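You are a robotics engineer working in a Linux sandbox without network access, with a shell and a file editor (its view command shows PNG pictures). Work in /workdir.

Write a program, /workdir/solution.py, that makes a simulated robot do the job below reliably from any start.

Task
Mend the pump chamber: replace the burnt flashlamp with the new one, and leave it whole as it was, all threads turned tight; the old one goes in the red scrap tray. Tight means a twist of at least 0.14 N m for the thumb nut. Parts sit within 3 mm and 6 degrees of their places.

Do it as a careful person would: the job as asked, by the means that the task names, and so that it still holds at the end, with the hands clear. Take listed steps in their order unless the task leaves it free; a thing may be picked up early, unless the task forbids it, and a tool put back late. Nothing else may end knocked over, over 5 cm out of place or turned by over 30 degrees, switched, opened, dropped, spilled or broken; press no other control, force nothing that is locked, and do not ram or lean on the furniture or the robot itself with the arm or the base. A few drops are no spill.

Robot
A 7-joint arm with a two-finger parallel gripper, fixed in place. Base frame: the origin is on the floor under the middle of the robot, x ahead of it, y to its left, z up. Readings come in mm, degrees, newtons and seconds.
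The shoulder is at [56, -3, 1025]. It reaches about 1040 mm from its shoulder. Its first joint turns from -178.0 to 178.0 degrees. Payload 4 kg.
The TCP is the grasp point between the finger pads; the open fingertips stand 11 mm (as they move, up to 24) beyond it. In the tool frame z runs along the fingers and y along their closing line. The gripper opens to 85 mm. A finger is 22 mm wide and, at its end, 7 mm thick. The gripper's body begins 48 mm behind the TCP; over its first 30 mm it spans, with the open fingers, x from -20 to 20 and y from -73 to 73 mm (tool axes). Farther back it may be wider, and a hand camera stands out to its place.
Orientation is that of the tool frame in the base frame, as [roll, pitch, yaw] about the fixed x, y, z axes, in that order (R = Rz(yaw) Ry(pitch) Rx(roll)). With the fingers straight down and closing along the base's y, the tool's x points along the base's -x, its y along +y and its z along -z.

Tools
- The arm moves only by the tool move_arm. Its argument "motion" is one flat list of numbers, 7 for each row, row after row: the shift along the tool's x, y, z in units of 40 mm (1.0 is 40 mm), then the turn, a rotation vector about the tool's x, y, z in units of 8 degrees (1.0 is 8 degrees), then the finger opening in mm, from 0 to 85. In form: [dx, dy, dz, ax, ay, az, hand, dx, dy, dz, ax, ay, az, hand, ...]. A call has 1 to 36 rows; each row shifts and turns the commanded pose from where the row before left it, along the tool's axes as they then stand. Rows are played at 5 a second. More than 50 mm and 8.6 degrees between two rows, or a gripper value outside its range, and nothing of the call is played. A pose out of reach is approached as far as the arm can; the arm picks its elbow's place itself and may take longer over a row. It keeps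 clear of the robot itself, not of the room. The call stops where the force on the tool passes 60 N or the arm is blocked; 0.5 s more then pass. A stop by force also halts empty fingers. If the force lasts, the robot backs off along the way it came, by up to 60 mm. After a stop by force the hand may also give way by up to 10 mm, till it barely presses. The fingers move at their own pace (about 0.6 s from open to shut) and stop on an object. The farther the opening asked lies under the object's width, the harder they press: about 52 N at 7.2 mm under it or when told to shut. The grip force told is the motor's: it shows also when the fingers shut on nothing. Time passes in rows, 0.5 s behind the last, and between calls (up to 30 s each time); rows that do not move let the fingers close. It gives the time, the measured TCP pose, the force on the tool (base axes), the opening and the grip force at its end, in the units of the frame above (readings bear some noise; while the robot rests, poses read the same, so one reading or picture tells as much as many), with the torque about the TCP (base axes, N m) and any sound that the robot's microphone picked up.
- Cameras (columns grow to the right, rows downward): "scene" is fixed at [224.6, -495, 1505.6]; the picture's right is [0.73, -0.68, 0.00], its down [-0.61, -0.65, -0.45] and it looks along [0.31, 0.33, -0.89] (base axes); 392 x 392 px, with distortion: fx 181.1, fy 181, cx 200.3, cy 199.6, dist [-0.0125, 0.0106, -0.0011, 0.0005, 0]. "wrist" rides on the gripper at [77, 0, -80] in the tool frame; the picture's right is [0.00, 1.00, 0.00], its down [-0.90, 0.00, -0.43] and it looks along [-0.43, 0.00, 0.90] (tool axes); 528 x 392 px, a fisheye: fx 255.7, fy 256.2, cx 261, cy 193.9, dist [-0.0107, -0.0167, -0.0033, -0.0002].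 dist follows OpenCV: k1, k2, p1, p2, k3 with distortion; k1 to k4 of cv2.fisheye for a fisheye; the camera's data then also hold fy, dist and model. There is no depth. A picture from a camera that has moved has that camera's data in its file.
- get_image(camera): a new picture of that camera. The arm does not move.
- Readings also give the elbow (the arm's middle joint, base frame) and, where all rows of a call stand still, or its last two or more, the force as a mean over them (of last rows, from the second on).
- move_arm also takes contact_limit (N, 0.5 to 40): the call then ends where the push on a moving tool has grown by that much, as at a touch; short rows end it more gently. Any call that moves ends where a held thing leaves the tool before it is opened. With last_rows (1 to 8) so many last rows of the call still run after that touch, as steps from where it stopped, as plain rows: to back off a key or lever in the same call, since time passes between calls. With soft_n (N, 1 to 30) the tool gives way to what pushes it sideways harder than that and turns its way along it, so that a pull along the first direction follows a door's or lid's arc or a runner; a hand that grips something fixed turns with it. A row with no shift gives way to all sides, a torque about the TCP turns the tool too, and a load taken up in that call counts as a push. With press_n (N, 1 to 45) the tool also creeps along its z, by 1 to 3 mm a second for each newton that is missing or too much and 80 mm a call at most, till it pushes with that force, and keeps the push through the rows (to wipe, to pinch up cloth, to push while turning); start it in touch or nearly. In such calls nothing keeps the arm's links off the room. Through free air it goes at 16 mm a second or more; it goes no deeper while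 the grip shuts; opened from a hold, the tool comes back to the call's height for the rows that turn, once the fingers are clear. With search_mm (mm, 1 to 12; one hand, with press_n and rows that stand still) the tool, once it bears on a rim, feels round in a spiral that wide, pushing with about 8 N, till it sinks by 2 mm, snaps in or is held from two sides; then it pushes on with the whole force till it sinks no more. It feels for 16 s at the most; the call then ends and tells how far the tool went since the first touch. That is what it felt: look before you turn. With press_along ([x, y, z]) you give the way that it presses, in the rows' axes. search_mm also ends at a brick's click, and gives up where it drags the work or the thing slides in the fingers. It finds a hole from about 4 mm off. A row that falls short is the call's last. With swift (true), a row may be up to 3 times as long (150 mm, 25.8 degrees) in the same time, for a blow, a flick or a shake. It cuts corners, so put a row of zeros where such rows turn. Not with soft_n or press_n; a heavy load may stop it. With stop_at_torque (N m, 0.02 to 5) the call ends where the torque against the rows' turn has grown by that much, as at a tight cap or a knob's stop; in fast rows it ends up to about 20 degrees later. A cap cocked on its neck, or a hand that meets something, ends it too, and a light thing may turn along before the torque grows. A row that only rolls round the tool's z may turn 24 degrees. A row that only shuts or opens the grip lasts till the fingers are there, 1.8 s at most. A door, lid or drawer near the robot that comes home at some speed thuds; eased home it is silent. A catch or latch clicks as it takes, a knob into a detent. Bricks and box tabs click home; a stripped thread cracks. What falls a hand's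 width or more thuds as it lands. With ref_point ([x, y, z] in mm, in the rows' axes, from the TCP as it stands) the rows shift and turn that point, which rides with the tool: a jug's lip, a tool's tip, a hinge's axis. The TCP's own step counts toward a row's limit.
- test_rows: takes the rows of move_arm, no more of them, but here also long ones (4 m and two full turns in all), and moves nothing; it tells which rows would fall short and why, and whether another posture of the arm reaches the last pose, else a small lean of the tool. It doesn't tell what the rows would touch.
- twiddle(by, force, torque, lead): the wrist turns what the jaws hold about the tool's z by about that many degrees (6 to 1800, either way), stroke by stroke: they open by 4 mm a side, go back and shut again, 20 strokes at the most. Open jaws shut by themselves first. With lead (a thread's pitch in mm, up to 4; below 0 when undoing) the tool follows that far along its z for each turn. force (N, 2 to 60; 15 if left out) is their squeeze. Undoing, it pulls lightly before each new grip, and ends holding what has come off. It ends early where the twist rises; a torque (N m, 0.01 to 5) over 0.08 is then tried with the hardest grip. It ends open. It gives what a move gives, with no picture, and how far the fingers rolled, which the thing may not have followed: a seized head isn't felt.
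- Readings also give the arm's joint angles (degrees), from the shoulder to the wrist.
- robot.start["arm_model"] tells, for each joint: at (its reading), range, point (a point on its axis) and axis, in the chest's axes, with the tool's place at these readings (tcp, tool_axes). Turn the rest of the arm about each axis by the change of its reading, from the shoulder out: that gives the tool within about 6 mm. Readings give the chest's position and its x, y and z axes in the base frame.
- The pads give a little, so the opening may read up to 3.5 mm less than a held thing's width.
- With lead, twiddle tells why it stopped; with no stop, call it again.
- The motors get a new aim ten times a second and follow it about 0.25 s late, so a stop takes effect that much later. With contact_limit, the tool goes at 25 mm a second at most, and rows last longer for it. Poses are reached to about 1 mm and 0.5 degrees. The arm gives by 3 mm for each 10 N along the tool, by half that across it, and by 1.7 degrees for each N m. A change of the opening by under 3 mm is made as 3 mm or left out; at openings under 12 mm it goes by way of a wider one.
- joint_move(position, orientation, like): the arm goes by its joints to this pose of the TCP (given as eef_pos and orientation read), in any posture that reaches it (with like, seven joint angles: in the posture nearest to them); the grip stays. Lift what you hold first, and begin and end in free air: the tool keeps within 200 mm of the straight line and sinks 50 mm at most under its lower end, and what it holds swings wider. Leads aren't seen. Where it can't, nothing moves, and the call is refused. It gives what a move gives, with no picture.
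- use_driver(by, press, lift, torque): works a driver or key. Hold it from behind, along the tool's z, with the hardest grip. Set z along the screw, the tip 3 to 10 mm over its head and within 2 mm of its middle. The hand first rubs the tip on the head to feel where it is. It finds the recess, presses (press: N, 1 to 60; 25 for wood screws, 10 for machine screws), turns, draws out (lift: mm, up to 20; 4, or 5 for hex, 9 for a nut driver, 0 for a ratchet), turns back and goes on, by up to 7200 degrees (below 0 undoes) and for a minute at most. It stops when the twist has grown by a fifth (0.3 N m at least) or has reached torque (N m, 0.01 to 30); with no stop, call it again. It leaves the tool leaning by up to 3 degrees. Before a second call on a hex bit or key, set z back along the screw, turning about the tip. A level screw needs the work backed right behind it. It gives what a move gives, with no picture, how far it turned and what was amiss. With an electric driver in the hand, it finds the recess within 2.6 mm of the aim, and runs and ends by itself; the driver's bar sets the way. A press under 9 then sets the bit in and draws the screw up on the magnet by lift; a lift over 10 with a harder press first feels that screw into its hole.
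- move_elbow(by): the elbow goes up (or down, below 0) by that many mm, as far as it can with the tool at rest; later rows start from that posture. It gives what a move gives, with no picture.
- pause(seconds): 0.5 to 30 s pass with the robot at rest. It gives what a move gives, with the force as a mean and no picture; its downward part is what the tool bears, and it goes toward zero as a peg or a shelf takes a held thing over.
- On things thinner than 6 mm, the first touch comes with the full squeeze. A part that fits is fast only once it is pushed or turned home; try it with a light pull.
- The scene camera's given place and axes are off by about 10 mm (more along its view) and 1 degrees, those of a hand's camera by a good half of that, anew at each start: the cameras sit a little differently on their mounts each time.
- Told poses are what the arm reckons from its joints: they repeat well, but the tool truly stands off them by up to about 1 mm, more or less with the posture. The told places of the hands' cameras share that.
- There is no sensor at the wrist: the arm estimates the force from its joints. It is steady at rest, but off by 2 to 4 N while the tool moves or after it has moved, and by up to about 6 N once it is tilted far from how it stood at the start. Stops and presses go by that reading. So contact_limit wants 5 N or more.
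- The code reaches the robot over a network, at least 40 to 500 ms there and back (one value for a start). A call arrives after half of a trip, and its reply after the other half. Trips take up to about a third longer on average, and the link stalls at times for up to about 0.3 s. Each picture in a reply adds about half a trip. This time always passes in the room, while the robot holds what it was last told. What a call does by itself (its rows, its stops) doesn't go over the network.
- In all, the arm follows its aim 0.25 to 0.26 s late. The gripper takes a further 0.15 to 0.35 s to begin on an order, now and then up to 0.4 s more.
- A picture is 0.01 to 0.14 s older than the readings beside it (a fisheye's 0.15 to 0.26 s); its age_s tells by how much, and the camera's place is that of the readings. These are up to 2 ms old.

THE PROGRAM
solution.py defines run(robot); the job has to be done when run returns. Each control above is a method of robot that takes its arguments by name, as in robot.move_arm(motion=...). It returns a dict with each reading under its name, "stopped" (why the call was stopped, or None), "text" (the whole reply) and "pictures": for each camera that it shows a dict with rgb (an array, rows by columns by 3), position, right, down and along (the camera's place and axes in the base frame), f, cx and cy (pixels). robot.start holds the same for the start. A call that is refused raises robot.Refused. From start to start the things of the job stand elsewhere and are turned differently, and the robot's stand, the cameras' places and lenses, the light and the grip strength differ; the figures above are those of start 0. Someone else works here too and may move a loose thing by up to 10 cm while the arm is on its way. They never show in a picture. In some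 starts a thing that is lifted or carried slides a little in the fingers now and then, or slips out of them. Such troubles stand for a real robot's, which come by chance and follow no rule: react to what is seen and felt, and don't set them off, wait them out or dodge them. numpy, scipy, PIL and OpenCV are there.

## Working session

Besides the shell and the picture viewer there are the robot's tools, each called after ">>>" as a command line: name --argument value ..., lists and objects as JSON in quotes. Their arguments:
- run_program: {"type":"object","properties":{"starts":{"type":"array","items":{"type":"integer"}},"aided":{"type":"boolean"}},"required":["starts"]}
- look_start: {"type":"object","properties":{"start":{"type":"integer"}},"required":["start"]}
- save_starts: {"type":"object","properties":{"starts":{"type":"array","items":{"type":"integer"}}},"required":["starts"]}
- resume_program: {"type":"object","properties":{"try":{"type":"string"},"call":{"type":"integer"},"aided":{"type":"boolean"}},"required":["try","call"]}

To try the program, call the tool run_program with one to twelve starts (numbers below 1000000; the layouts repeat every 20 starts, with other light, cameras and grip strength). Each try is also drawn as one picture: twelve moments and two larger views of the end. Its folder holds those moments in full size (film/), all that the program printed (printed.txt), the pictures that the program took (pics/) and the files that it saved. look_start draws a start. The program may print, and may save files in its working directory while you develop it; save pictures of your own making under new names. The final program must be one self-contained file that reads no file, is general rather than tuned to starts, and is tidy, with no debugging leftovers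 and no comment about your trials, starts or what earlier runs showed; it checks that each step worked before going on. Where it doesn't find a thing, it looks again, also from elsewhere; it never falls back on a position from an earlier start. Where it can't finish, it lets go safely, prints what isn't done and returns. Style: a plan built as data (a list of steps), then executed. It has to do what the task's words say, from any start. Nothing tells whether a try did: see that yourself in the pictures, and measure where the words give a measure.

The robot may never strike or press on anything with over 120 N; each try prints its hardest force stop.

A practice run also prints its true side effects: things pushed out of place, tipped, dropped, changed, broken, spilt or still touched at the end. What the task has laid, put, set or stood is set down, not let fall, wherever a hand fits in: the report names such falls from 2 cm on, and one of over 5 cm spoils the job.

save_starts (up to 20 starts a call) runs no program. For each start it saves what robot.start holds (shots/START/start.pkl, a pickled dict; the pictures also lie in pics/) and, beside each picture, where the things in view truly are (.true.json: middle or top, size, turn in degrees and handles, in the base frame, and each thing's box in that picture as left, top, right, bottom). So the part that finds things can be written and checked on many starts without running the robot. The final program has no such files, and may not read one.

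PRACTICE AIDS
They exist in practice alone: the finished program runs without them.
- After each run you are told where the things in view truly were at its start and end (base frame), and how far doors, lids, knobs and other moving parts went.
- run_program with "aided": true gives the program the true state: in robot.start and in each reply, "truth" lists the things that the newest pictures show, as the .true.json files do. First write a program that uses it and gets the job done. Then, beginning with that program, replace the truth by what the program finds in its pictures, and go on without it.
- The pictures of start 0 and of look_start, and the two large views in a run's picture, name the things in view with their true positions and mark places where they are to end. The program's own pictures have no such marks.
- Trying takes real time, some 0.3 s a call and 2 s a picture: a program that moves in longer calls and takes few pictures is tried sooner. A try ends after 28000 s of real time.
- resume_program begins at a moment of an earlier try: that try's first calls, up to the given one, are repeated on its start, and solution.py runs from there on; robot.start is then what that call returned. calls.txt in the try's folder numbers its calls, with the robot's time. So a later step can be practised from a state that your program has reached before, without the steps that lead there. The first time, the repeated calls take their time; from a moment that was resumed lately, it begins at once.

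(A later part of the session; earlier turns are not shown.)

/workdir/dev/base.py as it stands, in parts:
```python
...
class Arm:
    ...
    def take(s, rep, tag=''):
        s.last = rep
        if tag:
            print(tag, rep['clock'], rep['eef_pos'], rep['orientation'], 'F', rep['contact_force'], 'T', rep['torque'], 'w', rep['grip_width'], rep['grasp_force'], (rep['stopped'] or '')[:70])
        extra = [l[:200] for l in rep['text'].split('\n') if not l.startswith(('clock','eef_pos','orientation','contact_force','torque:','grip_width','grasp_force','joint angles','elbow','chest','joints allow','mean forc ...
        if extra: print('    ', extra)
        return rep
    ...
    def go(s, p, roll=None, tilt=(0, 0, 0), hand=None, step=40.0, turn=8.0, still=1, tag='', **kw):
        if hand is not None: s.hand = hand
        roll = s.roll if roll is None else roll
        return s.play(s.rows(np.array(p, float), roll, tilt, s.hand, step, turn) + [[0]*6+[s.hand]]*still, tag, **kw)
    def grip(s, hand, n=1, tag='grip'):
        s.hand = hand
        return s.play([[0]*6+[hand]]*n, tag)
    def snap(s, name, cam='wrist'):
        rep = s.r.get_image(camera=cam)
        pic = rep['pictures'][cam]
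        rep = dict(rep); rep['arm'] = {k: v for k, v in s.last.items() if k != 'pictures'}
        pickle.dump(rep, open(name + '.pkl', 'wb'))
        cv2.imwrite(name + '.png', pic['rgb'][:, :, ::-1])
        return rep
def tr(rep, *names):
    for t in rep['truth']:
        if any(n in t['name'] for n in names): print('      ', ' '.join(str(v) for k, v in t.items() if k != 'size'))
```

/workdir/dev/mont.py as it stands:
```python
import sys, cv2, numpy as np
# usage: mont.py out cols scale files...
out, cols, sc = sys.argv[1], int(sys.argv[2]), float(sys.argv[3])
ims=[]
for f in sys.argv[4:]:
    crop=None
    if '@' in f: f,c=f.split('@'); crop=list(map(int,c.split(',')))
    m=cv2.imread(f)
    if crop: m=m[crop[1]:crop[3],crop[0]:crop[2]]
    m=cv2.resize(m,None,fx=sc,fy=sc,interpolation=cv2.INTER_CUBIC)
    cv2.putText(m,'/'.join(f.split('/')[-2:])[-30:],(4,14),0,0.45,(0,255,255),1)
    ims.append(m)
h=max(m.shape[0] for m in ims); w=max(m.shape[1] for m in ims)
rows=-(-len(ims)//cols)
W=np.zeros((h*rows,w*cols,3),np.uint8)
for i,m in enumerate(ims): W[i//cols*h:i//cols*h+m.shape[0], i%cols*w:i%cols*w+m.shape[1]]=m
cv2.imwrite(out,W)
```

>>> resume_program --try "runs/007_start0" --call 127 --aided true

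```text
start 0: the program ran to its end; ended at 769 s after 86 calls; force stops 0; side effects: none; picture: runs/008_start0/film.png
truly, at the start (base frame, mm): new flashlamp middle [416.0, -298.0, 926.0], turned -89.0 degrees; chamber cover middle [560.0, -10.0, 950.0], turned -90.0 degrees; thumb nut middle [560.0, 89.0, 984.0], turned -90.0 degrees; thumb nut middle [560.0, -109.0, 984.0], turned -90.0 degrees; red scrap tray top [541.0, -300.0, 904.0], turned -69.0 degrees; lamp rest middle [416.0, -298.0, 914.0], turned -89.0 degrees; scrap tray middle [541.0, -300.0, 911.0], turned -69.0 degrees
truly, at the end (base frame, mm): new flashlamp middle [560.0, -9.0, 950.0], turned -90.0 degrees; reflector hood middle [400.0, 55.0, 921.0], turned -90.0 degrees; chamber cover middle [470.0, -11.0, 925.0], turned -92.0 degrees; contact clip middle [560.0, 55.0, 954.0], turned -90.0 degrees; thumb nut middle [401.0, -90.0, 911.0], turned 104.0 degrees; contact clip middle [560.0, -75.0, 954.0], turned -90.0 degrees; thumb nut middle [399.0, -130.0, 911.0], turned 105.0 degrees; burnt flashlamp middle [541.0, -300.0, 910.0], turned -69.0 degrees; red scrap tray top [541.0, -300.0, 904.0], turned -69.0 degrees; laser safety glasses middle [722.0, -30.0, 925.0], turned -80.0 degrees; long steel post middle [670.0, -190.0, 952.0], turned -90.0 degrees; short steel post middle [740.0, -230.0, 940.0], turned -90.0 degrees; scrap tray middle [541.0, -300.0, 911.0], turned -69.0 degrees; lamp rest middle [416.0, -298.0, 914.0], turned -89.0 degrees; grey glass filter middle [750.0, -321.0, 931.0], turned -90.0 degrees; filter rack middle [750.0, -350.0, 913.0], turned -90.0 degrees
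truly, parts that move: laser power knob turns from 0 (shut) to 270 (open) degrees: 135 at the start, 135 to 135 on the way, 135 at the end; laser switch turns from 0 (shut) to 90 (open) degrees: 0 at the start, 0 to 0 on the way, 0 at the end
 41.5] T [0.05, 0.44, 0.05] w 31.6 52.0 
       new flashlamp [560.0, -9.0, 950.0] -90.0 0 [944.0, 956.0]
       contact clip [560.0, 55.0, 954.0] -90.0 0 [940.0, 968.0]
       contact clip [400.0, -45.0, 915.0] -90.0 0 [901.0, 929.0]
press 731.6 [560.5, 54.6, 949.7] [-179.8, 0.3, -90.0] F [-2.0, -1.1, 0.6] T [0.19, -0.3, 0.08] w 31.6 51.7 
grip 733.0 [559.3, 54.3, 950.2] [179.8, 0.0, -90.0] F [-0.1, -0.2, 0.0] T [-0.02, 0.13, 0.02] w 45.6 0.0 
       contact clip [560.0, 55.0, 954.0] -90.0 0 [940.0, 968.0]
       contact clip [400.0, -45.0, 915.0] -90.0 0 [901.0, 929.0]
clip 741.2 [400.6, -45.4, 936.9] [-180.0, 0.1, -90.0] F [-1.9, -1.0, 1.8] T [0.07, -0.25, -0.1] w 45.6 0.1 
grip 742.8 [400.8, -45.3, 937.1] [-180.0, 0.0, -90.0] F [-1.8, -1.0, 2.1] T [0.04, -0.23, -0.1] w 32.0 51.7 
over 747.6 [560.1, -74.8, 995.5] [-179.6, -0.2, -90.0] F [-0.6, 0.8, -1.6] T [0.01, -0.05, -0.18] w 32.0 51.8 
       contact clip [560.0, 55.0, 954.0] -90.0 0 [940.0, 968.0]
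       contact clip [560.0, -75.0, 973.0] -90.0 0 [959.0, 987.0]
touch 752.9 [560.5, -74.6, 977.3] [-180.0, 0.1, -90.0] F [-0.5, -0.4, 1.9] T [0.06, -0.14, -0.07] w 32.0 52.0 stopped in row 20: the force on the tool changed by as much as was ask
       contact clip [560.0, 55.0, 954.0] -90.0 0 [940.0, 968.0]
       contact clip [560.0, -75.0, 955.0] -90.0 0 [941.0, 969.0]
press 756.1 [560.6, -74.8, 977.2] [-179.6, 0.0, -90.0] F [-2.0, -0.2, 14.3] T [-0.04, -0.07, -0.05] w 32.0 51.5 
       contact clip [560.0, 55.0, 954.0] -90.0 0 [940.0, 968.0]
       contact clip [560.0, -75.0, 955.0] -90.0 0 [941.0, 969.0]
press 759.5 [560.3, -75.0, 976.2] [-179.7, 0.0, -90.0] F [-7.1, 0.6, 29.0] T [-0.09, -0.09, 0.03] w 32.0 51.5 
     ['heard: snap']
       contact clip [560.0, 55.0, 954.0] -90.0 0 [940.0, 968.0]
       contact clip [560.0, -75.0, 954.0] -90.0 0 [940.0, 968.0]
press 762.7 [560.6, -75.7, 949.9] [-179.5, 0.0, -90.1] F [-10.1, 1.0, 37.9] T [0.01, 0.12, -0.16] w 31.6 51.7 
       new flashlamp [560.0, -9.0, 950.0] -90.0 0 [944.0, 956.0]
       contact clip [560.0, 55.0, 954.0] -90.0 0 [940.0, 968.0]
       contact clip [560.0, -75.0, 954.0] -90.0 0 [940.0, 968.0]
press 766.0 [560.6, -75.7, 949.9] [-179.8, 0.0, -90.1] F [1.9, -3.0, -1.3] T [-0.01, -0.33, -0.1] w 31.6 51.6 
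grip 767.4 [559.8, -74.7, 949.1] [179.8, 0.1, -90.0] F [0.0, -1.3, 0.6] T [0.08, -0.07, -0.07] w 45.6 0.0 
       contact clip [560.0, 55.0, 954.0] -90.0 0 [940.0, 968.0]
       contact clip [560.0, -75.0, 954.0] -90.0 0 [940.0, 968.0]
```

```bash
cd /workdir; R=$(ls -d runs/* | tail -1); cut -c1-220 $R/printed.txt | head -52;  python3 dev/mont.py m.png 2 1.7 $R/n1.png $R/n3.png $R/n4.png $R/o1.png; python3 dev/mont.py m2.png 3 1.2 $R/m2.png $R/m5.png $R/o0.png $R/o4.png $R/o6.png $R/o8.png
```

```text
lamp 633.8 [559.7, -9.6, 970.4] [179.9, 0.0, -90.0] F [0.0, -0.6, 1.2] T [0.05, 0.06, -0.03] w 30.4 0.0 
grip 635.9 [559.8, -9.7, 970.9] [180.0, 0.0, -90.0] F [-0.3, -0.7, 1.1] T [0.09, 0.03, -0.04] w 9.6 20.0 
       burnt flashlamp [559.0, -10.0, 950.0] -90.0 0 [944.0, 956.0]
up 639.8 [559.8, -9.8, 1029.6] [180.0, 0.0, -90.0] F [-2.1, -0.7, -0.8] T [0.16, -0.21, 0.07] w 9.6 19.8 
       burnt flashlamp [559.0, -10.0, 1008.0] -90.0 0 [1003.0, 1014.0]
       burnt flashlamp [541.0, -301.0, 1009.0] -69.0 1 [1003.0, 1015.0]
set 648.2 [541.2, -300.0, 931.0] [-179.9, -0.1, -68.7] F [-2.3, -0.6, 2.2] T [0.14, -0.41, 0.09] w 9.6 19.8 stopped in row 10: the force on the tool changed by as much as was ask
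       burnt flashlamp [541.0, -300.0, 910.0] -69.0 0 [904.0, 916.0]
grip 650.1 [541.3, -300.0, 931.0] [-179.8, -0.1, -68.7] F [-2.3, -0.6, 1.9] T [0.1, -0.42, 0.09] w 30.0 0.0 
       burnt flashlamp [541.0, -300.0, 910.0] -69.0 0 [904.0, 916.0]
new 679.1 [416.1, -298.6, 945.6] [180.0, 0.2, -89.0] F [-0.1, -1.0, 1.2] T [0.08, 0.0, 0.02] w 29.6 0.0 
grip 681.1 [416.3, -298.6, 945.9] [180.0, 0.1, -89.0] F [0.0, -1.0, 1.2] T [0.09, 0.01, 0.01] w 9.6 17.1 
       new flashlamp [416.0, -298.0, 926.0] -89.0 0 [920.0, 932.0]
up 686.1 [416.0, -297.6, 1029.2] [179.7, -0.3, -89.0] F [-0.5, -1.1, -2.0] T [0.15, -0.22, 0.02] w 9.6 17.5 
       new flashlamp [416.0, -297.0, 1009.0] -89.0 0 [1003.0, 1015.0]
       new flashlamp [560.0, -10.0, 1011.0] -90.0 0 [1005.0, 1017.0]
over 691.2 [560.0, -9.9, 984.3] [-179.9, 0.1, -90.1] F [-1.1, -1.8, -0.6] T [0.28, -0.13, 0.02] w 9.6 17.3 
       new flashlamp [560.0, -10.0, 965.0] -90.0 0 [959.0, 971.0]
in 696.5 [560.8, -9.8, 969.7] [-179.9, 0.1, -90.0] F [-1.1, -1.6, 1.4] T [0.21, -0.14, 0.0] w 9.6 17.1 stopped in row 19: the force on the tool changed by as much as was ask
       new flashlamp [560.0, -9.0, 950.0] -90.0 0 [944.0, 956.0]
grip 698.3 [560.8, -9.8, 969.7] [-179.9, 0.1, -90.1] F [-1.0, -1.7, 0.8] T [0.18, -0.16, 0.02] w 30.0 0.1 
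       new flashlamp [560.0, -9.0, 950.0] -90.0 0 [944.0, 956.0]
clip 706.4 [400.5, -15.7, 937.0] [179.9, -0.2, -90.0] F [1.1, -0.3, 0.7] T [-0.01, 0.16, -0.03] w 44.9 0.0 
grip 707.8 [400.6, -15.7, 937.3] [179.9, -0.2, -90.0] F [1.5, -0.3, 0.5] T [-0.01, 0.17, -0.03] w 32.0 52.3 
over 712.6 [559.9, 54.4, 994.5] [-179.8, -0.1, -90.2] F [-1.5, -0.7, 1.1] T [-0.01, -0.21, -0.05] w 32.0 51.3 
       contact clip [560.0, 54.0, 973.0] -90.0 0 [959.0, 987.0]
       contact clip [400.0, -45.0, 915.0] -90.0 0 [901.0, 929.0]
touch 718.4 [560.2, 54.6, 977.4] [179.8, 0.2, -90.2] F [-2.9, -0.5, 0.5] T [0.0, -0.35, 0.04] w 32.0 51.6 stopped in row 23: the force on the tool changed by as much as was ask
       contact clip [560.0, 54.0, 955.0] -90.0 0 [941.0, 969.0]
       contact clip [400.0, -45.0, 915.0] -90.0 0 [901.0, 929.0]
press 721.8 [560.4, 54.6, 977.3] [-179.6, 0.3, -90.1] F [-3.8, -0.1, 13.5] T [-0.02, -0.39, 0.03] w 32.0 51.3 
       contact clip [560.0, 55.0, 955.0] -90.0 1 [941.0, 969.0]
       contact clip [400.0, -45.0, 915.0] -90.0 0 [901.0, 929.0]
press 725.0 [560.1, 54.7, 976.0] [-179.5, 0.4, -90.1] F [-8.5, 1.1, 29.7] T [-0.02, -0.09, 0.03] w 32.0 51.9 
     ['heard: snap']
       contact clip [560.0, 55.0, 954.0] -90.0 0 [940.0, 968.0]
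       contact clip [400.0, -45.0, 915.0] -90.0 0 [901.0, 929.0]
press 728.3 [560.5, 54.6, 949.7] [-179.7, 0.3, -90.0] F [-9.2, -1.6, 41.5] T [0.05, 0.44, 0.05] w 31.6 52.0 
       new flashlamp [560.0, -9.0, 950.0] -90.0 0 [944.0, 956.0]
       contact clip [560.0, 55.0, 954.0] -90.0 0 [940.0, 968.0]
       contact clip [400.0, -45.0, 915.0] -90.0 0 [901.0, 929.0]
press 731.6 [560.5, 54.6, 949.7] [-179.8, 0.3, -90.0] F [-2.0, -1.1, 0.6] T [0.19, -0.3, 0.08] w 31.6 51.7 
grip 733.0 [559.3, 54.3, 950.2] [179.8, 0.0, -90.0] F [-0.1, -0.2, 0.0] T [-0.02, 0.13, 0.02] w 45.6 0.0 
       contact clip [560.0, 55.0, 954.0] -90.0 0 [940.0, 968.0]
       contact clip [400.0, -45.0, 915.0] -90.0 0 [901.0, 929.0]
clip 741.2 [400.6, -45.4, 936.9] [-180.0, 0.1, -90.0] F [-1.9, -1.0, 1.8] T [0.07, -0.25, -0.1] w 45.6 0.1 
grip 742.8 [400.8, -45.3, 937.1] [-180.0, 0.0, -90.0] F [-1.8, -1.0, 2.1] T [0.04, -0.23, -0.1] w 32.0 51.7 
over 747.6 [560.1, -74.8, 995.5] [-179.6, -0.2, -90.0] F [-0.6, 0.8, -1.6] T [0.01, -0.05, -0.18] w 32.0 51.8 
       contact clip [560.0, 55.0, 954.0] -90.0 0 [940.0, 968.0]
       contact clip [560.0, -75.0, 973.0] -90.0 0 [959.0, 987.0]
touch 752.9 [560.5, -74.6, 977.3] [-180.0, 0.1, -90.0] F [-0.5, -0.4, 1.9] T [0.06, -0.14, -0.07] w 32.0 52.0 stopped in row 20: the force on the tool changed by as much as was ask
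       contact clip [560.0, 55.0, 954.0] -90.0 0 [940.0, 968.0]
```

View /workdir/m.png

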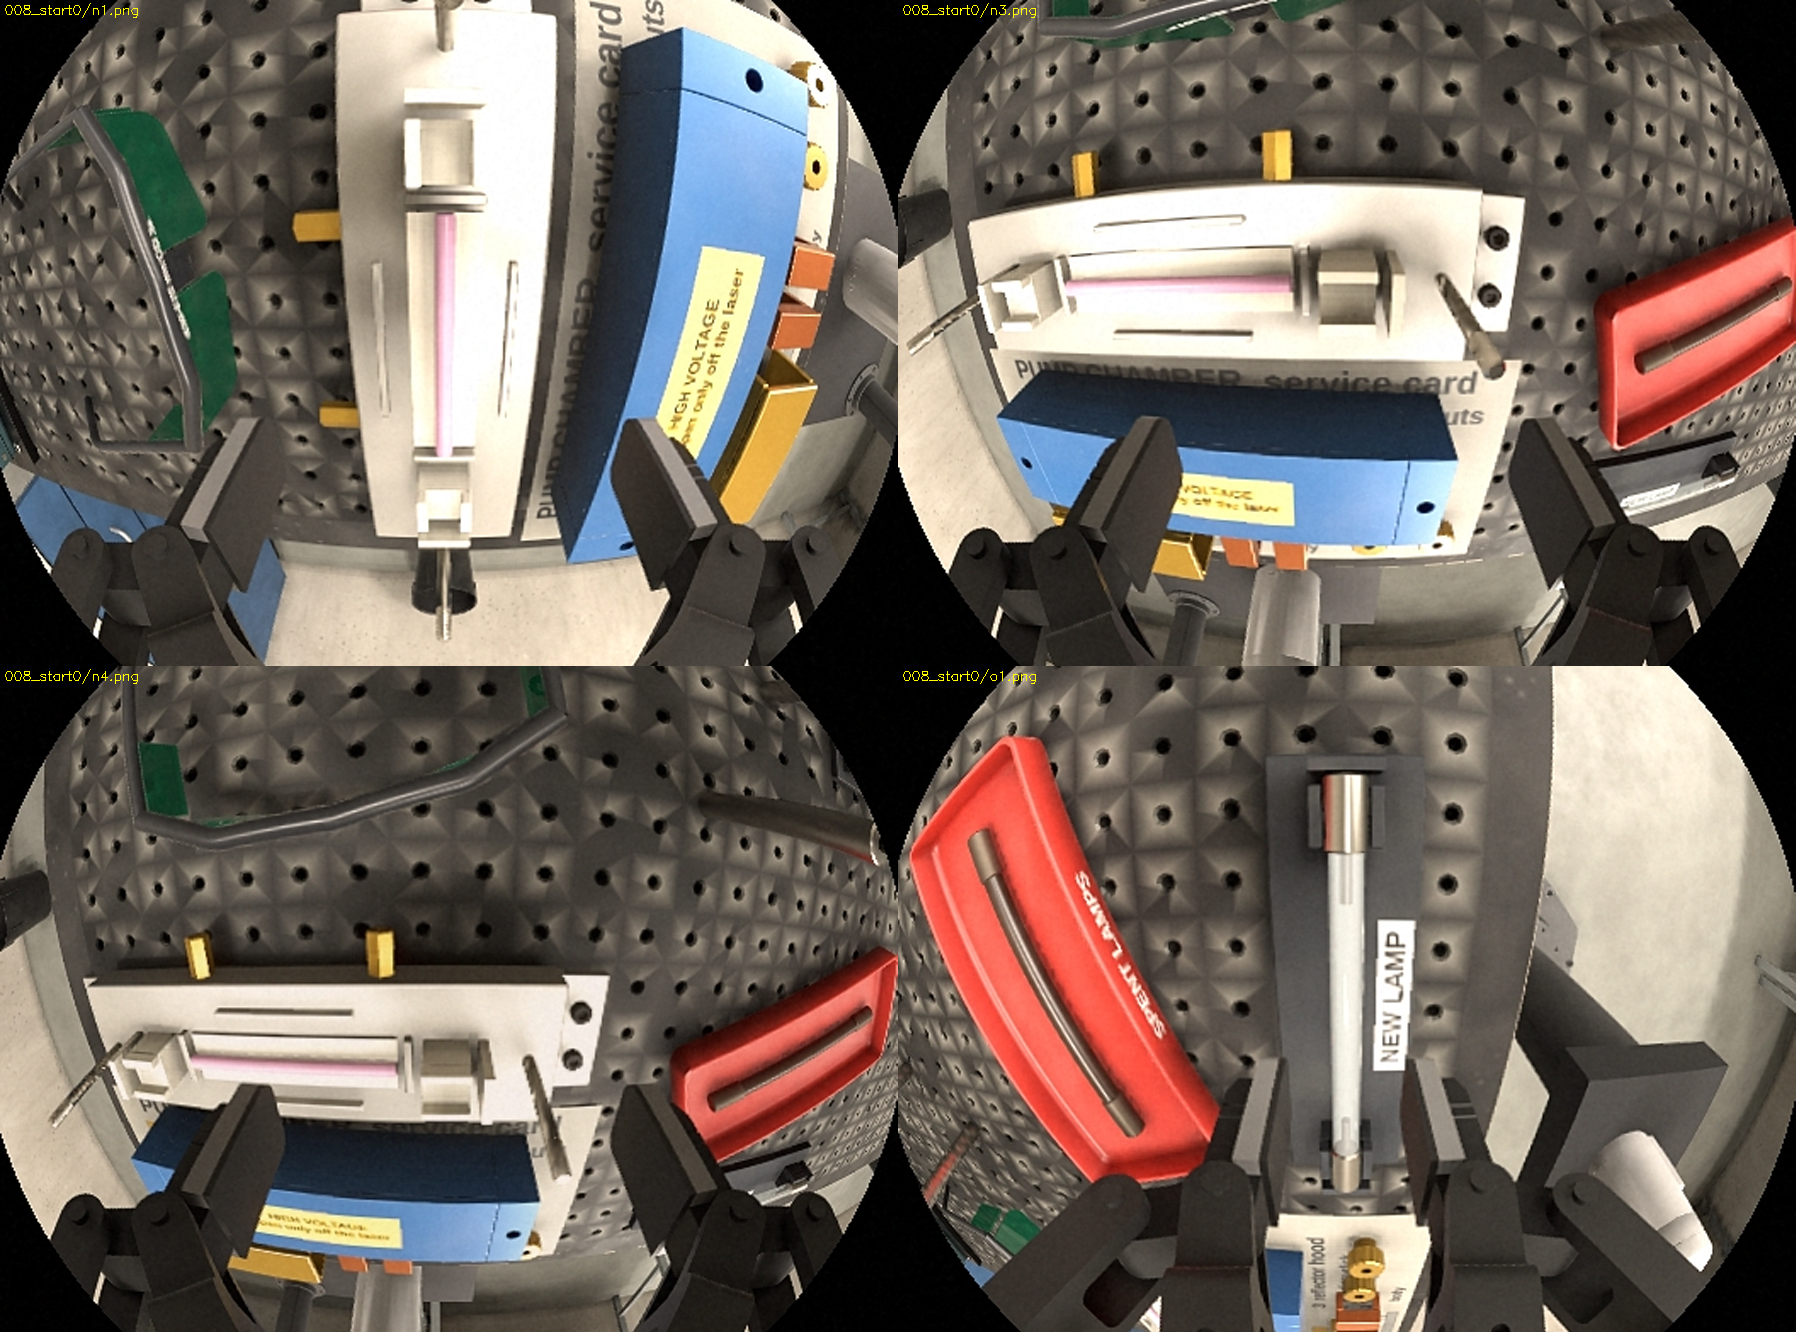

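View /workdir/m2.png

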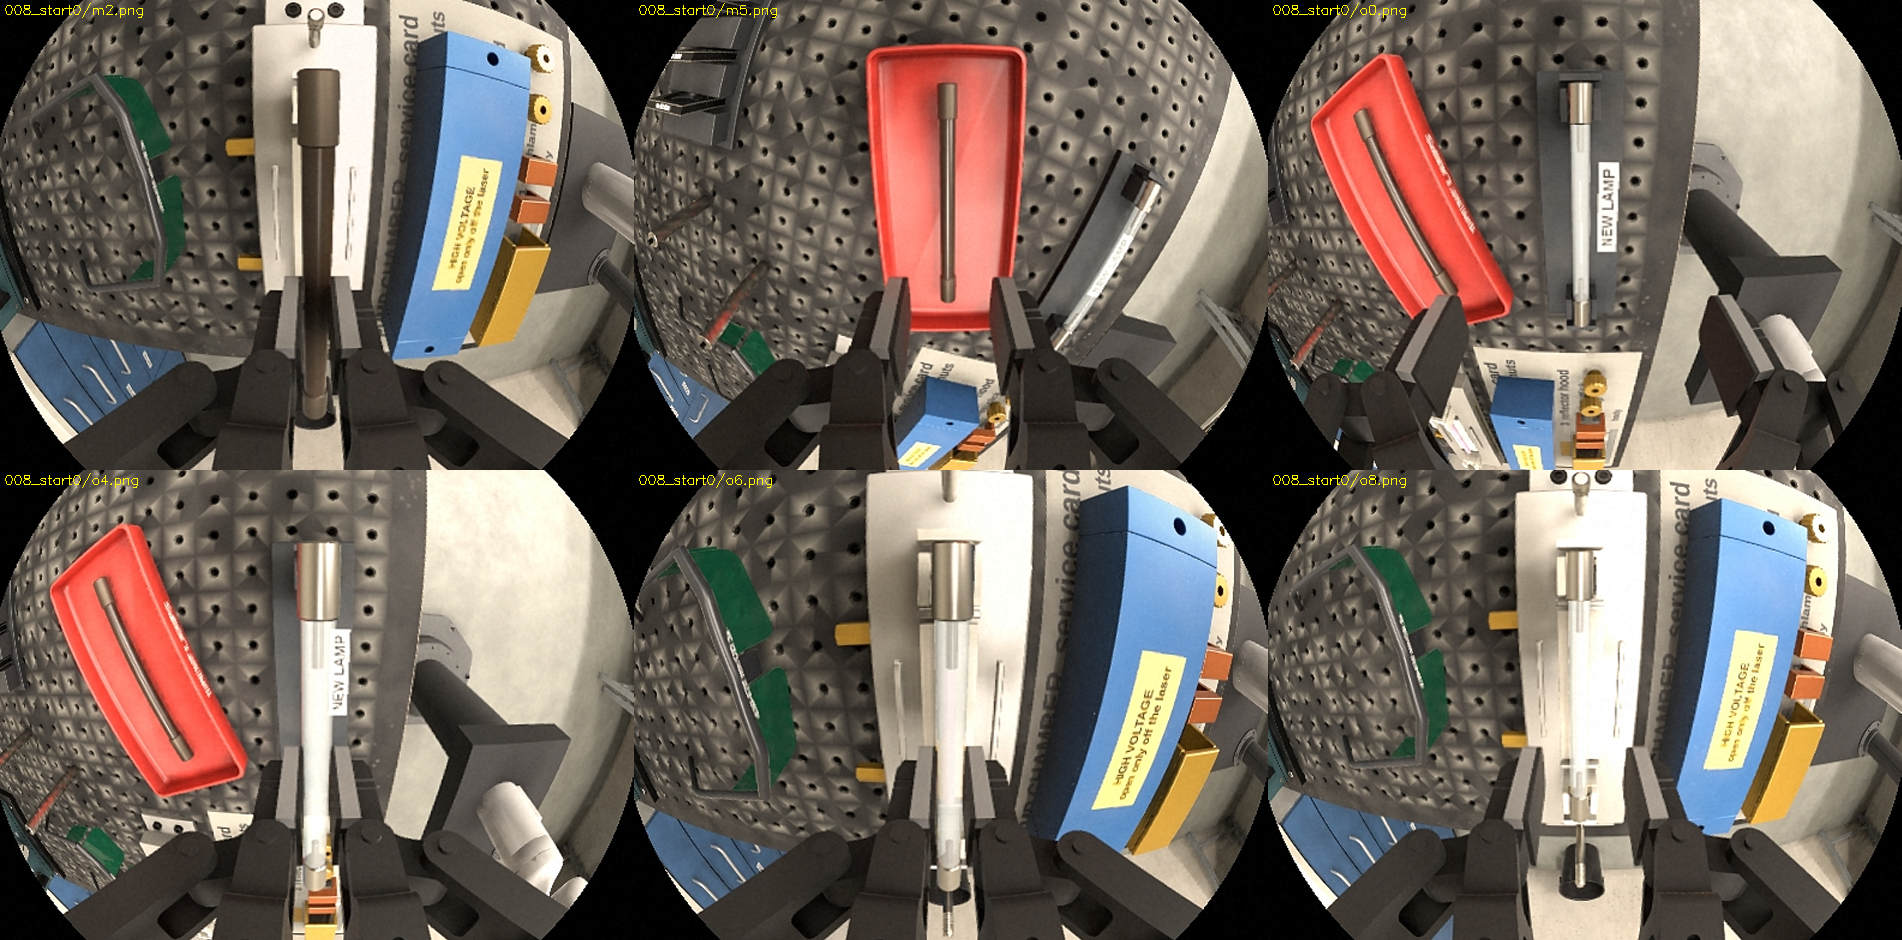

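```bash
cd /workdir; tail -1 runs/008_start0/calls.txt; cat > dev/e6.py <<'EOF'
def run(robot):
    a = Arm(robot)
    a.go([400, 55, 1020], 90, hand=54); a.snap('v0')
    a.go([400, 55, 945], 90, step=10, contact_limit=10, tag='hood')
    a.grip(30); a.go([400, 55, 1040], 90); a.go([560, -10, 1040], 90)
    a.go([560, -10, 1000], 90); tr(a.snap('v1'), 'hood')
    a.go([560, -10, 960], 90, step=2, contact_limit=6, tag='in'); tr(a.snap('v2'), 'hood')
    a.grip(54); a.go([560, -10, 1040], 90); tr(a.snap('v3'), 'hood')
    a.go([470, -11, 1040], 88, hand=75); a.snap('w0')
    a.go([470, -11, 944], 88, step=10, contact_limit=10, tag='cover')
    a.grip(45); tr(a.snap('w1'), 'cover')
    a.go([470, -11, 1045], 88, step=10, tag='up'); tr(a.snap('w2'), 'cover')
    a.go([560, -10, 1045], 90, tag='over'); tr(a.snap('w3'), 'cover')
    a.go([560, -10, 1032], 90, tag='over'); tr(a.snap('w4'), 'cover')
    a.go([560, -10, 960], 90, step=2, contact_limit=8, tag='in'); tr(a.snap('w5'), 'cover')
    a.grip(75); a.go([560, -10, 1040], 90); tr(a.snap('w6'), 'cover')
    for k, (y, px, py) in enumerate([(89, 401, -90), (-109, 399, -130)]):
        a.go([px, py, 1020], 90, hand=40); a.snap('x%d' % k)
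        a.go([px, py, 929], 90, step=10, contact_limit=10, tag='nut')
        a.grip(10); a.go([px, py, 1040], 90); a.go([560, y, 1040], 90)
        a.go([560, y, 1018], 90); tr(a.snap('y%d' % k), 'nut')
        a.go([560, y, 1000], 90, step=1, contact_limit=6, tag='on'); tr(a.snap('z%d' % k), 'nut')
        for i in range(5):
            r = a.take(robot.twiddle(by=1800 if i else 360, force=30, lead=1.0, torque=0.2), 'tw'); tr(a.snap('z%d_%d' % (k, i)), 'nut')
            if r['stopped']: break
        a.hand = 40
        a.go([560, y, 1040]); a.go([560, y, 1040], 90)
EOF
cat dev/base.py dev/e6.py > solution.py
```

```text
213 769.1 s get_image
```

>>> resume_program --try "runs/008_start0" --call 213 --aided true

```text
start 0: the program ran to its end; ended at 1252 s after 69 calls; force stops 0; side effects: none; picture: runs/009_start0/film.png
truly, at the start (base frame, mm): new flashlamp middle [416.0, -298.0, 926.0], turned -89.0 degrees; chamber cover middle [560.0, -10.0, 950.0], turned -90.0 degrees; thumb nut middle [560.0, 89.0, 984.0], turned -90.0 degrees; thumb nut middle [560.0, -109.0, 984.0], turned -90.0 degrees; red scrap tray top [541.0, -300.0, 904.0], turned -69.0 degrees; lamp rest middle [416.0, -298.0, 914.0], turned -89.0 degrees; scrap tray middle [541.0, -300.0, 911.0], turned -69.0 degrees
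truly, at the end (base frame, mm): chamber cover middle [560.0, -10.0, 950.0], turned -90.0 degrees; thumb nut middle [560.0, 89.0, 984.0], turned 99.0 degrees; contact clip middle [401.0, -44.0, 915.0], turned -91.0 degrees; thumb nut middle [560.0, -109.0, 984.0], turned 85.0 degrees; burnt flashlamp middle [542.0, -300.0, 910.0], turned -69.0 degrees; red scrap tray top [541.0, -300.0, 904.0], turned -69.0 degrees; long steel post middle [670.0, -190.0, 952.0], turned -90.0 degrees; laser safety glasses middle [722.0, -30.0, 925.0], turned -80.0 degrees; scrap tray middle [541.0, -300.0, 911.0], turned -69.0 degrees; short steel post middle [740.0, -230.0, 940.0], turned -90.0 degrees; lamp rest middle [416.0, -298.0, 914.0], turned -89.0 degrees; grey glass filter middle [750.0, -321.0, 931.0], turned -90.0 degrees; red glass filter middle [750.0, -356.0, 931.0], turned -90.0 degrees; filter rack middle [750.0, -350.0, 913.0], turned -90.0 degrees; blue glass filter middle [750.0, -391.0, 931.0], turned -90.0 degrees; laser power knob middle [914.0, -10.0, 955.0], turned to 135.0 degrees (shut 0.0, open 270.0)
truly, parts that move: laser power knob turns from 0 (shut) to 270 (open) degrees: 135 at the start, 135 to 135 on the way, 135 at the end; laser switch turns from 0 (shut) to 90 (open) degrees: 0 at the start, 0 to 0 on the way, 0 at the end
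987.0] 4.0 0 [977.0, 998.0]
       thumb nut [399.0, -130.0, 911.0] 105.0 0 [901.0, 922.0]
tw 993.3 [559.9, 88.9, 1002.5] [-179.6, 0.1, 168.9] F [0.5, -0.6, -1.3] T [0.07, 0.01, -0.02] w 32.0 0.0 
     ['fingers rolled: 720.0', 'strokes: 5']
       thumb nut [560.0, 89.0, 985.0] 4.0 0 [975.0, 996.0]
       thumb nut [399.0, -130.0, 911.0] 105.0 0 [901.0, 922.0]
tw 1032.2 [560.3, 89.0, 1002.0] [179.9, -0.7, -35.8] F [-0.9, 0.1, 0.0] T [-0.03, -0.14, -0.17] w 32.0 0.1 the twist at the wrist rose to the torque asked for
     ['fingers rolled: 245.0', 'strokes: 4']
       thumb nut [560.0, 89.0, 984.0] 99.0 0 [974.0, 995.0]
       thumb nut [399.0, -130.0, 911.0] 105.0 0 [901.0, 922.0]
nut 1044.2 [399.3, -129.9, 928.7] [179.8, -0.1, -90.1] F [-0.5, -0.1, 1.0] T [0.04, -0.13, -0.12] w 40.0 0.0 
grip 1045.6 [399.4, -129.9, 929.0] [179.9, -0.1, -90.1] F [-0.2, -0.5, 1.0] T [0.1, -0.11, -0.07] w 21.2 51.9 
       thumb nut [560.0, 89.0, 984.0] 99.0 0 [974.0, 995.0]
       thumb nut [559.0, -109.0, 1000.0] 105.0 0 [990.0, 1011.0]
on 1054.9 [560.3, -109.3, 1008.2] [-179.8, 0.0, -90.1] F [0.1, -0.4, 0.6] T [0.05, 0.06, 0.05] w 21.2 52.0 stopped in row 16: the force on the tool changed by as much as was ask
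       thumb nut [560.0, 89.0, 984.0] 99.0 0 [974.0, 995.0]
       thumb nut [560.0, -109.0, 990.0] 105.0 0 [980.0, 1001.0]
tw 1087.7 [560.4, -108.8, 1007.4] [179.7, 0.4, -90.7] F [-1.0, 0.3, 0.4] T [0.08, -0.15, -0.04] w 32.0 0.1 
     ['fingers rolled: 360.0', 'strokes: 4']
       thumb nut [560.0, 89.0, 984.0] 99.0 0 [974.0, 995.0]
       thumb nut [560.0, -109.0, 989.0] 104.0 0 [979.0, 1000.0]
tw 1151.0 [560.0, -109.1, 1005.2] [179.5, 0.3, 148.9] F [-1.4, -1.9, -0.4] T [0.18, -0.21, -0.05] w 32.0 0.0 
     ['fingers rolled: 840.0', 'strokes: 6']
       thumb nut [560.0, 89.0, 984.0] 99.0 0 [974.0, 995.0]
       thumb nut [560.0, -109.0, 987.0] -16.0 0 [977.0, 998.0]
tw 1224.5 [560.9, -109.8, 1003.1] [-179.8, 1.0, 148.6] F [-0.8, -2.3, 1.0] T [0.39, -0.1, -0.03] w 32.0 0.1 
     ['fingers rolled: 900.0', 'strokes: 6']
       thumb nut [560.0, 89.0, 984.0] 99.0 0 [974.0, 995.0]
       thumb nut [560.0, -109.0, 985.0] 164.0 0 [974.0, 995.0]
tw 1248.4 [560.3, -109.1, 1002.4] [-179.7, -0.1, -109.4] F [-1.6, 0.1, 0.6] T [-0.03, -0.24, -0.07] w 32.0 0.0 the twist at the wrist rose to the torque asked for
     ['fingers rolled: 71.0', 'strokes: 3']
       thumb nut [560.0, 89.0, 984.0] 99.0 0 [974.0, 995.0]
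       thumb nut [560.0, -109.0, 984.0] 85.0 0 [974.0, 995.0]
```

```bash
cd /workdir; R=$(ls -d runs/* | tail -1); cut -c1-260 $R/printed.txt
```

```text
hood 774.3 [400.0, 54.7, 944.7] [179.9, -0.3, -90.0] F [-0.5, 0.7, 0.4] T [-0.14, -0.12, 0.11] w 54.0 0.1 
grip 775.7 [400.1, 54.7, 945.0] [180.0, -0.3, -90.0] F [-0.9, 0.5, 1.6] T [-0.24, -0.12, 0.04] w 40.0 48.5 
       reflector hood [560.0, -9.0, 976.0] -90.0 0 [956.0, 996.0]
in 785.8 [560.8, -9.8, 969.8] [-179.9, -0.2, -90.1] F [-1.1, -1.3, -1.2] T [0.22, -0.25, 0.0] w 40.0 47.9 stopped in row 19: the force on the tool changed by as much as was ask
       reflector hood [560.0, -9.0, 946.0] -90.0 0 [926.0, 966.0]
grip 787.7 [560.9, -9.7, 969.7] [-179.9, -0.2, -90.1] F [-1.1, -0.9, -1.4] T [0.16, -0.29, 0.01] w 54.3 0.1 
       reflector hood [560.0, -9.0, 946.0] -90.0 0 [926.0, 966.0]
cover 796.8 [470.6, -10.8, 944.1] [-179.9, -0.2, -91.7] F [-1.6, -0.4, -1.6] T [-0.03, -0.27, 0.06] w 75.1 0.2 
grip 798.4 [470.5, -10.7, 944.3] [-179.9, -0.2, -91.7] F [-2.2, 0.2, 0.5] T [-0.22, -0.1, 0.01] w 56.8 51.8 
       chamber cover [470.0, -11.0, 925.0] -92.0 0 [901.0, 949.0]
up 802.0 [470.6, -11.0, 1045.3] [180.0, 0.0, -92.1] F [-1.9, -0.6, -4.9] T [0.09, -0.46, -0.1] w 56.8 51.8 
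       chamber cover [470.0, -11.0, 1026.0] -92.0 0 [1001.0, 1050.0]
over 804.1 [560.2, -10.3, 1044.2] [179.9, 0.1, -90.3] F [-0.8, -1.2, -4.1] T [0.17, 0.06, 0.07] w 56.8 51.4 
       chamber cover [560.0, -10.0, 1026.0] -90.0 0 [1001.0, 1050.0]
over 805.7 [559.9, -9.7, 1032.8] [179.9, 0.1, -89.8] F [-1.6, -0.8, -3.2] T [0.11, -0.11, 0.02] w 56.8 51.9 
       chamber cover [560.0, -10.0, 1013.0] -90.0 0 [989.0, 1038.0]
in 814.1 [560.6, -9.8, 969.4] [-180.0, -0.1, -89.8] F [-1.0, 0.1, -1.4] T [-0.05, -0.18, -0.01] w 56.8 51.9 stopped in row 36: the force on the tool changed by as much as was ask
       chamber cover [560.0, -10.0, 950.0] -90.0 0 [926.0, 974.0]
grip 816.0 [560.6, -9.8, 969.5] [-180.0, -0.1, -90.3] F [-1.5, 0.3, 1.4] T [-0.13, -0.23, -0.14] w 75.7 0.0 
       chamber cover [560.0, -10.0, 950.0] -90.0 0 [926.0, 974.0]
nut 825.0 [400.6, -90.6, 928.4] [-179.9, 0.0, -90.3] F [-2.0, 0.7, 1.7] T [-0.14, -0.16, 0.04] w 40.4 0.1 
grip 826.4 [400.7, -90.6, 928.6] [-179.9, 0.0, -90.3] F [-2.1, 0.7, 1.8] T [-0.13, -0.16, 0.04] w 21.2 49.5 
       thumb nut [559.0, 89.0, 1001.0] 104.0 0 [991.0, 1012.0]
       thumb nut [399.0, -130.0, 911.0] 105.0 0 [901.0, 922.0]
on 836.2 [560.5, 88.7, 1007.9] [180.0, 0.1, -89.9] F [-1.7, 0.2, 0.6] T [0.05, -0.28, 0.11] w 21.2 49.4 stopped in row 15: the force on the tool changed by as much as was ask
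       thumb nut [560.0, 89.0, 990.0] 105.0 0 [980.0, 1001.0]
       thumb nut [399.0, -130.0, 911.0] 105.0 0 [901.0, 922.0]
tw 870.1 [560.4, 89.4, 1007.0] [-179.8, 0.1, -90.3] F [-1.1, -2.0, 0.0] T [0.16, 0.03, 0.11] w 32.0 0.0 
     ['fingers rolled: 360.0', 'strokes: 4']
       thumb nut [560.0, 89.0, 989.0] 104.0 0 [979.0, 1000.0]
       thumb nut [399.0, -130.0, 911.0] 105.0 0 [901.0, 922.0]
tw 933.2 [560.8, 88.9, 1004.7] [-179.9, 0.3, 169.4] F [-1.0, -2.1, -0.8] T [0.17, -0.1, 0.0] w 32.0 0.1 
     ['fingers rolled: 820.0', 'strokes: 6']
       thumb nut [560.0, 89.0, 987.0] 4.0 0 [977.0, 998.0]
       thumb nut [399.0, -130.0, 911.0] 105.0 0 [901.0, 922.0]
tw 993.3 [559.9, 88.9, 1002.5] [-179.6, 0.1, 168.9] F [0.5, -0.6, -1.3] T [0.07, 0.01, -0.02] w 32.0 0.0 
     ['fingers rolled: 720.0', 'strokes: 5']
       thumb nut [560.0, 89.0, 985.0] 4.0 0 [975.0, 996.0]
       thumb nut [399.0, -130.0, 911.0] 105.0 0 [901.0, 922.0]
tw 1032.2 [560.3, 89.0, 1002.0] [179.9, -0.7, -35.8] F [-0.9, 0.1, 0.0] T [-0.03, -0.14, -0.17] w 32.0 0.1 the twist at the wrist rose to the torque asked for
     ['fingers rolled: 245.0', 'strokes: 4']
       thumb nut [560.0, 89.0, 984.0] 99.0 0 [974.0, 995.0]
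       thumb nut [399.0, -130.0, 911.0] 105.0 0 [901.0, 922.0]
nut 1044.2 [399.3, -129.9, 928.7] [179.8, -0.1, -90.1] F [-0.5, -0.1, 1.0] T [0.04, -0.13, -0.12] w 40.0 0.0 
grip 1045.6 [399.4, -129.9, 929.0] [179.9, -0.1, -90.1] F [-0.2, -0.5, 1.0] T [0.1, -0.11, -0.07] w 21.2 51.9 
       thumb nut [560.0, 89.0, 984.0] 99.0 0 [974.0, 995.0]
       thumb nut [559.0, -109.0, 1000.0] 105.0 0 [990.0, 1011.0]
on 1054.9 [560.3, -109.3, 1008.2] [-179.8, 0.0, -90.1] F [0.1, -0.4, 0.6] T [0.05, 0.06, 0.05] w 21.2 52.0 stopped in row 16: the force on the tool changed by as much as was ask
       thumb nut [560.0, 89.0, 984.0] 99.0 0 [974.0, 995.0]
       thumb nut [560.0, -109.0, 990.0] 105.0 0 [980.0, 1001.0]
tw 1087.7 [560.4, -108.8, 1007.4] [179.7, 0.4, -90.7] F [-1.0, 0.3, 0.4] T [0.08, -0.15, -0.04] w 32.0 0.1 
     ['fingers rolled: 360.0', 'strokes: 4']
       thumb nut [560.0, 89.0, 984.0] 99.0 0 [974.0, 995.0]
       thumb nut [560.0, -109.0, 989.0] 104.0 0 [979.0, 1000.0]
tw 1151.0 [560.0, -109.1, 1005.2] [179.5, 0.3, 148.9] F [-1.4, -1.9, -0.4] T [0.18, -0.21, -0.05] w 32.0 0.0 
     ['fingers rolled: 840.0', 'strokes: 6']
       thumb nut [560.0, 89.0, 984.0] 99.0 0 [974.0, 995.0]
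       thumb nut [560.0, -109.0, 987.0] -16.0 0 [977.0, 998.0]
tw 1224.5 [560.9, -109.8, 1003.1] [-179.8, 1.0, 148.6] F [-0.8, -2.3, 1.0] T [0.39, -0.1, -0.03] w 32.0 0.1 
     ['fingers rolled: 900.0', 'strokes: 6']
       thumb nut [560.0, 89.0, 984.0] 99.0 0 [974.0, 995.0]
       thumb nut [560.0, -109.0, 985.0] 164.0 0 [974.0, 995.0]
tw 1248.4 [560.3, -109.1, 1002.4] [-179.7, -0.1, -109.4] F [-1.6, 0.1, 0.6] T [-0.03, -0.24, -0.07] w 32.0 0.0 the twist at the wrist rose to the torque asked for
     ['fingers rolled: 71.0', 'strokes: 3']
       thumb nut [560.0, 89.0, 984.0] 99.0 0 [974.0, 995.0]
       thumb nut [560.0, -109.0, 984.0] 85.0 0 [974.0, 995.0]
```

```bash
cd /workdir; R=runs/009_start0; python3 dev/mont.py m.png 3 1.2 $R/v0.png $R/v3.png $R/w0.png $R/w4.png $R/y0.png $R/z1_3.png; sed -n '195,216p' $R/calls.txt | tr '\n' ';'; echo;  sed -n '195,216p' runs/008_start0/calls.txt | tr '\n' ';'; python3 -c "
import pickle
for f in ['runs/008_start0/u1.pkl','runs/009_start0/v0.pkl','runs/009_start0/v1.pkl','runs/009_start0/v3.pkl']:
    print(f,[ (t['name'],t['centre']) for t in pickle.load(open(f,'rb'))['truth'] if 'clip' in t['name'] or 'lamp' in t['name']])
"
```

```text
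195 734.8 s move_arm;196 739.1 s move_arm;197 740.8 s move_arm;198 742.2 s move_arm;199 744.2 s move_arm;200 745.4 s move_arm;201 745.7 s get_image;202 752.5 s move_arm;203 752.9 s get_image;204 755.8 s move_arm;205 756.1 s get_image;206 759.1 s move_arm;207 759.4 s get_image;208 761.0 s move_arm;209 761.3 s get_image;210 764.3 s move_arm;211 765.7 s move_arm;212 767.1 s move_arm;213 767.4 s get_image;214 769.8 s move_arm;215 770.1 s get_image;216 774.3 s move_arm;
195 736.9 s move_arm;196 741.2 s move_arm;197 742.8 s move_arm;198 744.4 s move_arm;199 746.4 s move_arm;200 747.6 s move_arm;201 747.9 s get_image;202 752.9 s move_arm;203 753.2 s get_image;204 756.1 s move_arm;205 756.5 s get_image;206 759.5 s move_arm;207 759.8 s get_image;208 762.7 s move_arm;209 763.0 s get_image;210 766.0 s move_arm;211 767.4 s move_arm;212 768.8 s move_arm;213 769.1 s get_image;runs/008_start0/u1.pkl [('new flashlamp', [560.0, -9.0, 950.0]), ('contact clip', [560.0, 55.0, 954.0]), ('contact clip', [560.0, -75.0, 954.0]), ('burnt flashlamp', [541.0, -300.0, 910.0]), ('lamp rest', [416.0, -298.0, 914.0])]
runs/009_start0/v0.pkl [('new flashlamp', [560.0, -10.0, 950.0]), ('contact clip', [560.0, 55.0, 954.0]), ('contact clip', [401.0, -44.0, 915.0]), ('burnt flashlamp', [542.0, -300.0, 910.0]), ('lamp rest', [416.0, -298.0, 914.0])]
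runs/009_start0/v1.pkl [('new flashlamp', [560.0, -10.0, 950.0]), ('contact clip', [560.0, 55.0, 954.0]), ('contact clip', [401.0, -44.0, 915.0]), ('burnt flashlamp', [542.0, -300.0, 910.0]), ('lamp rest', [416.0, -298.0, 914.0])]
runs/009_start0/v3.pkl [('new flashlamp', [560.0, -10.0, 950.0]), ('contact clip', [560.0, 55.0, 954.0]), ('contact clip', [401.0, -44.0, 915.0]), ('burnt flashlamp', [542.0, -300.0, 910.0]), ('lamp rest', [416.0, -298.0, 914.0])]
```

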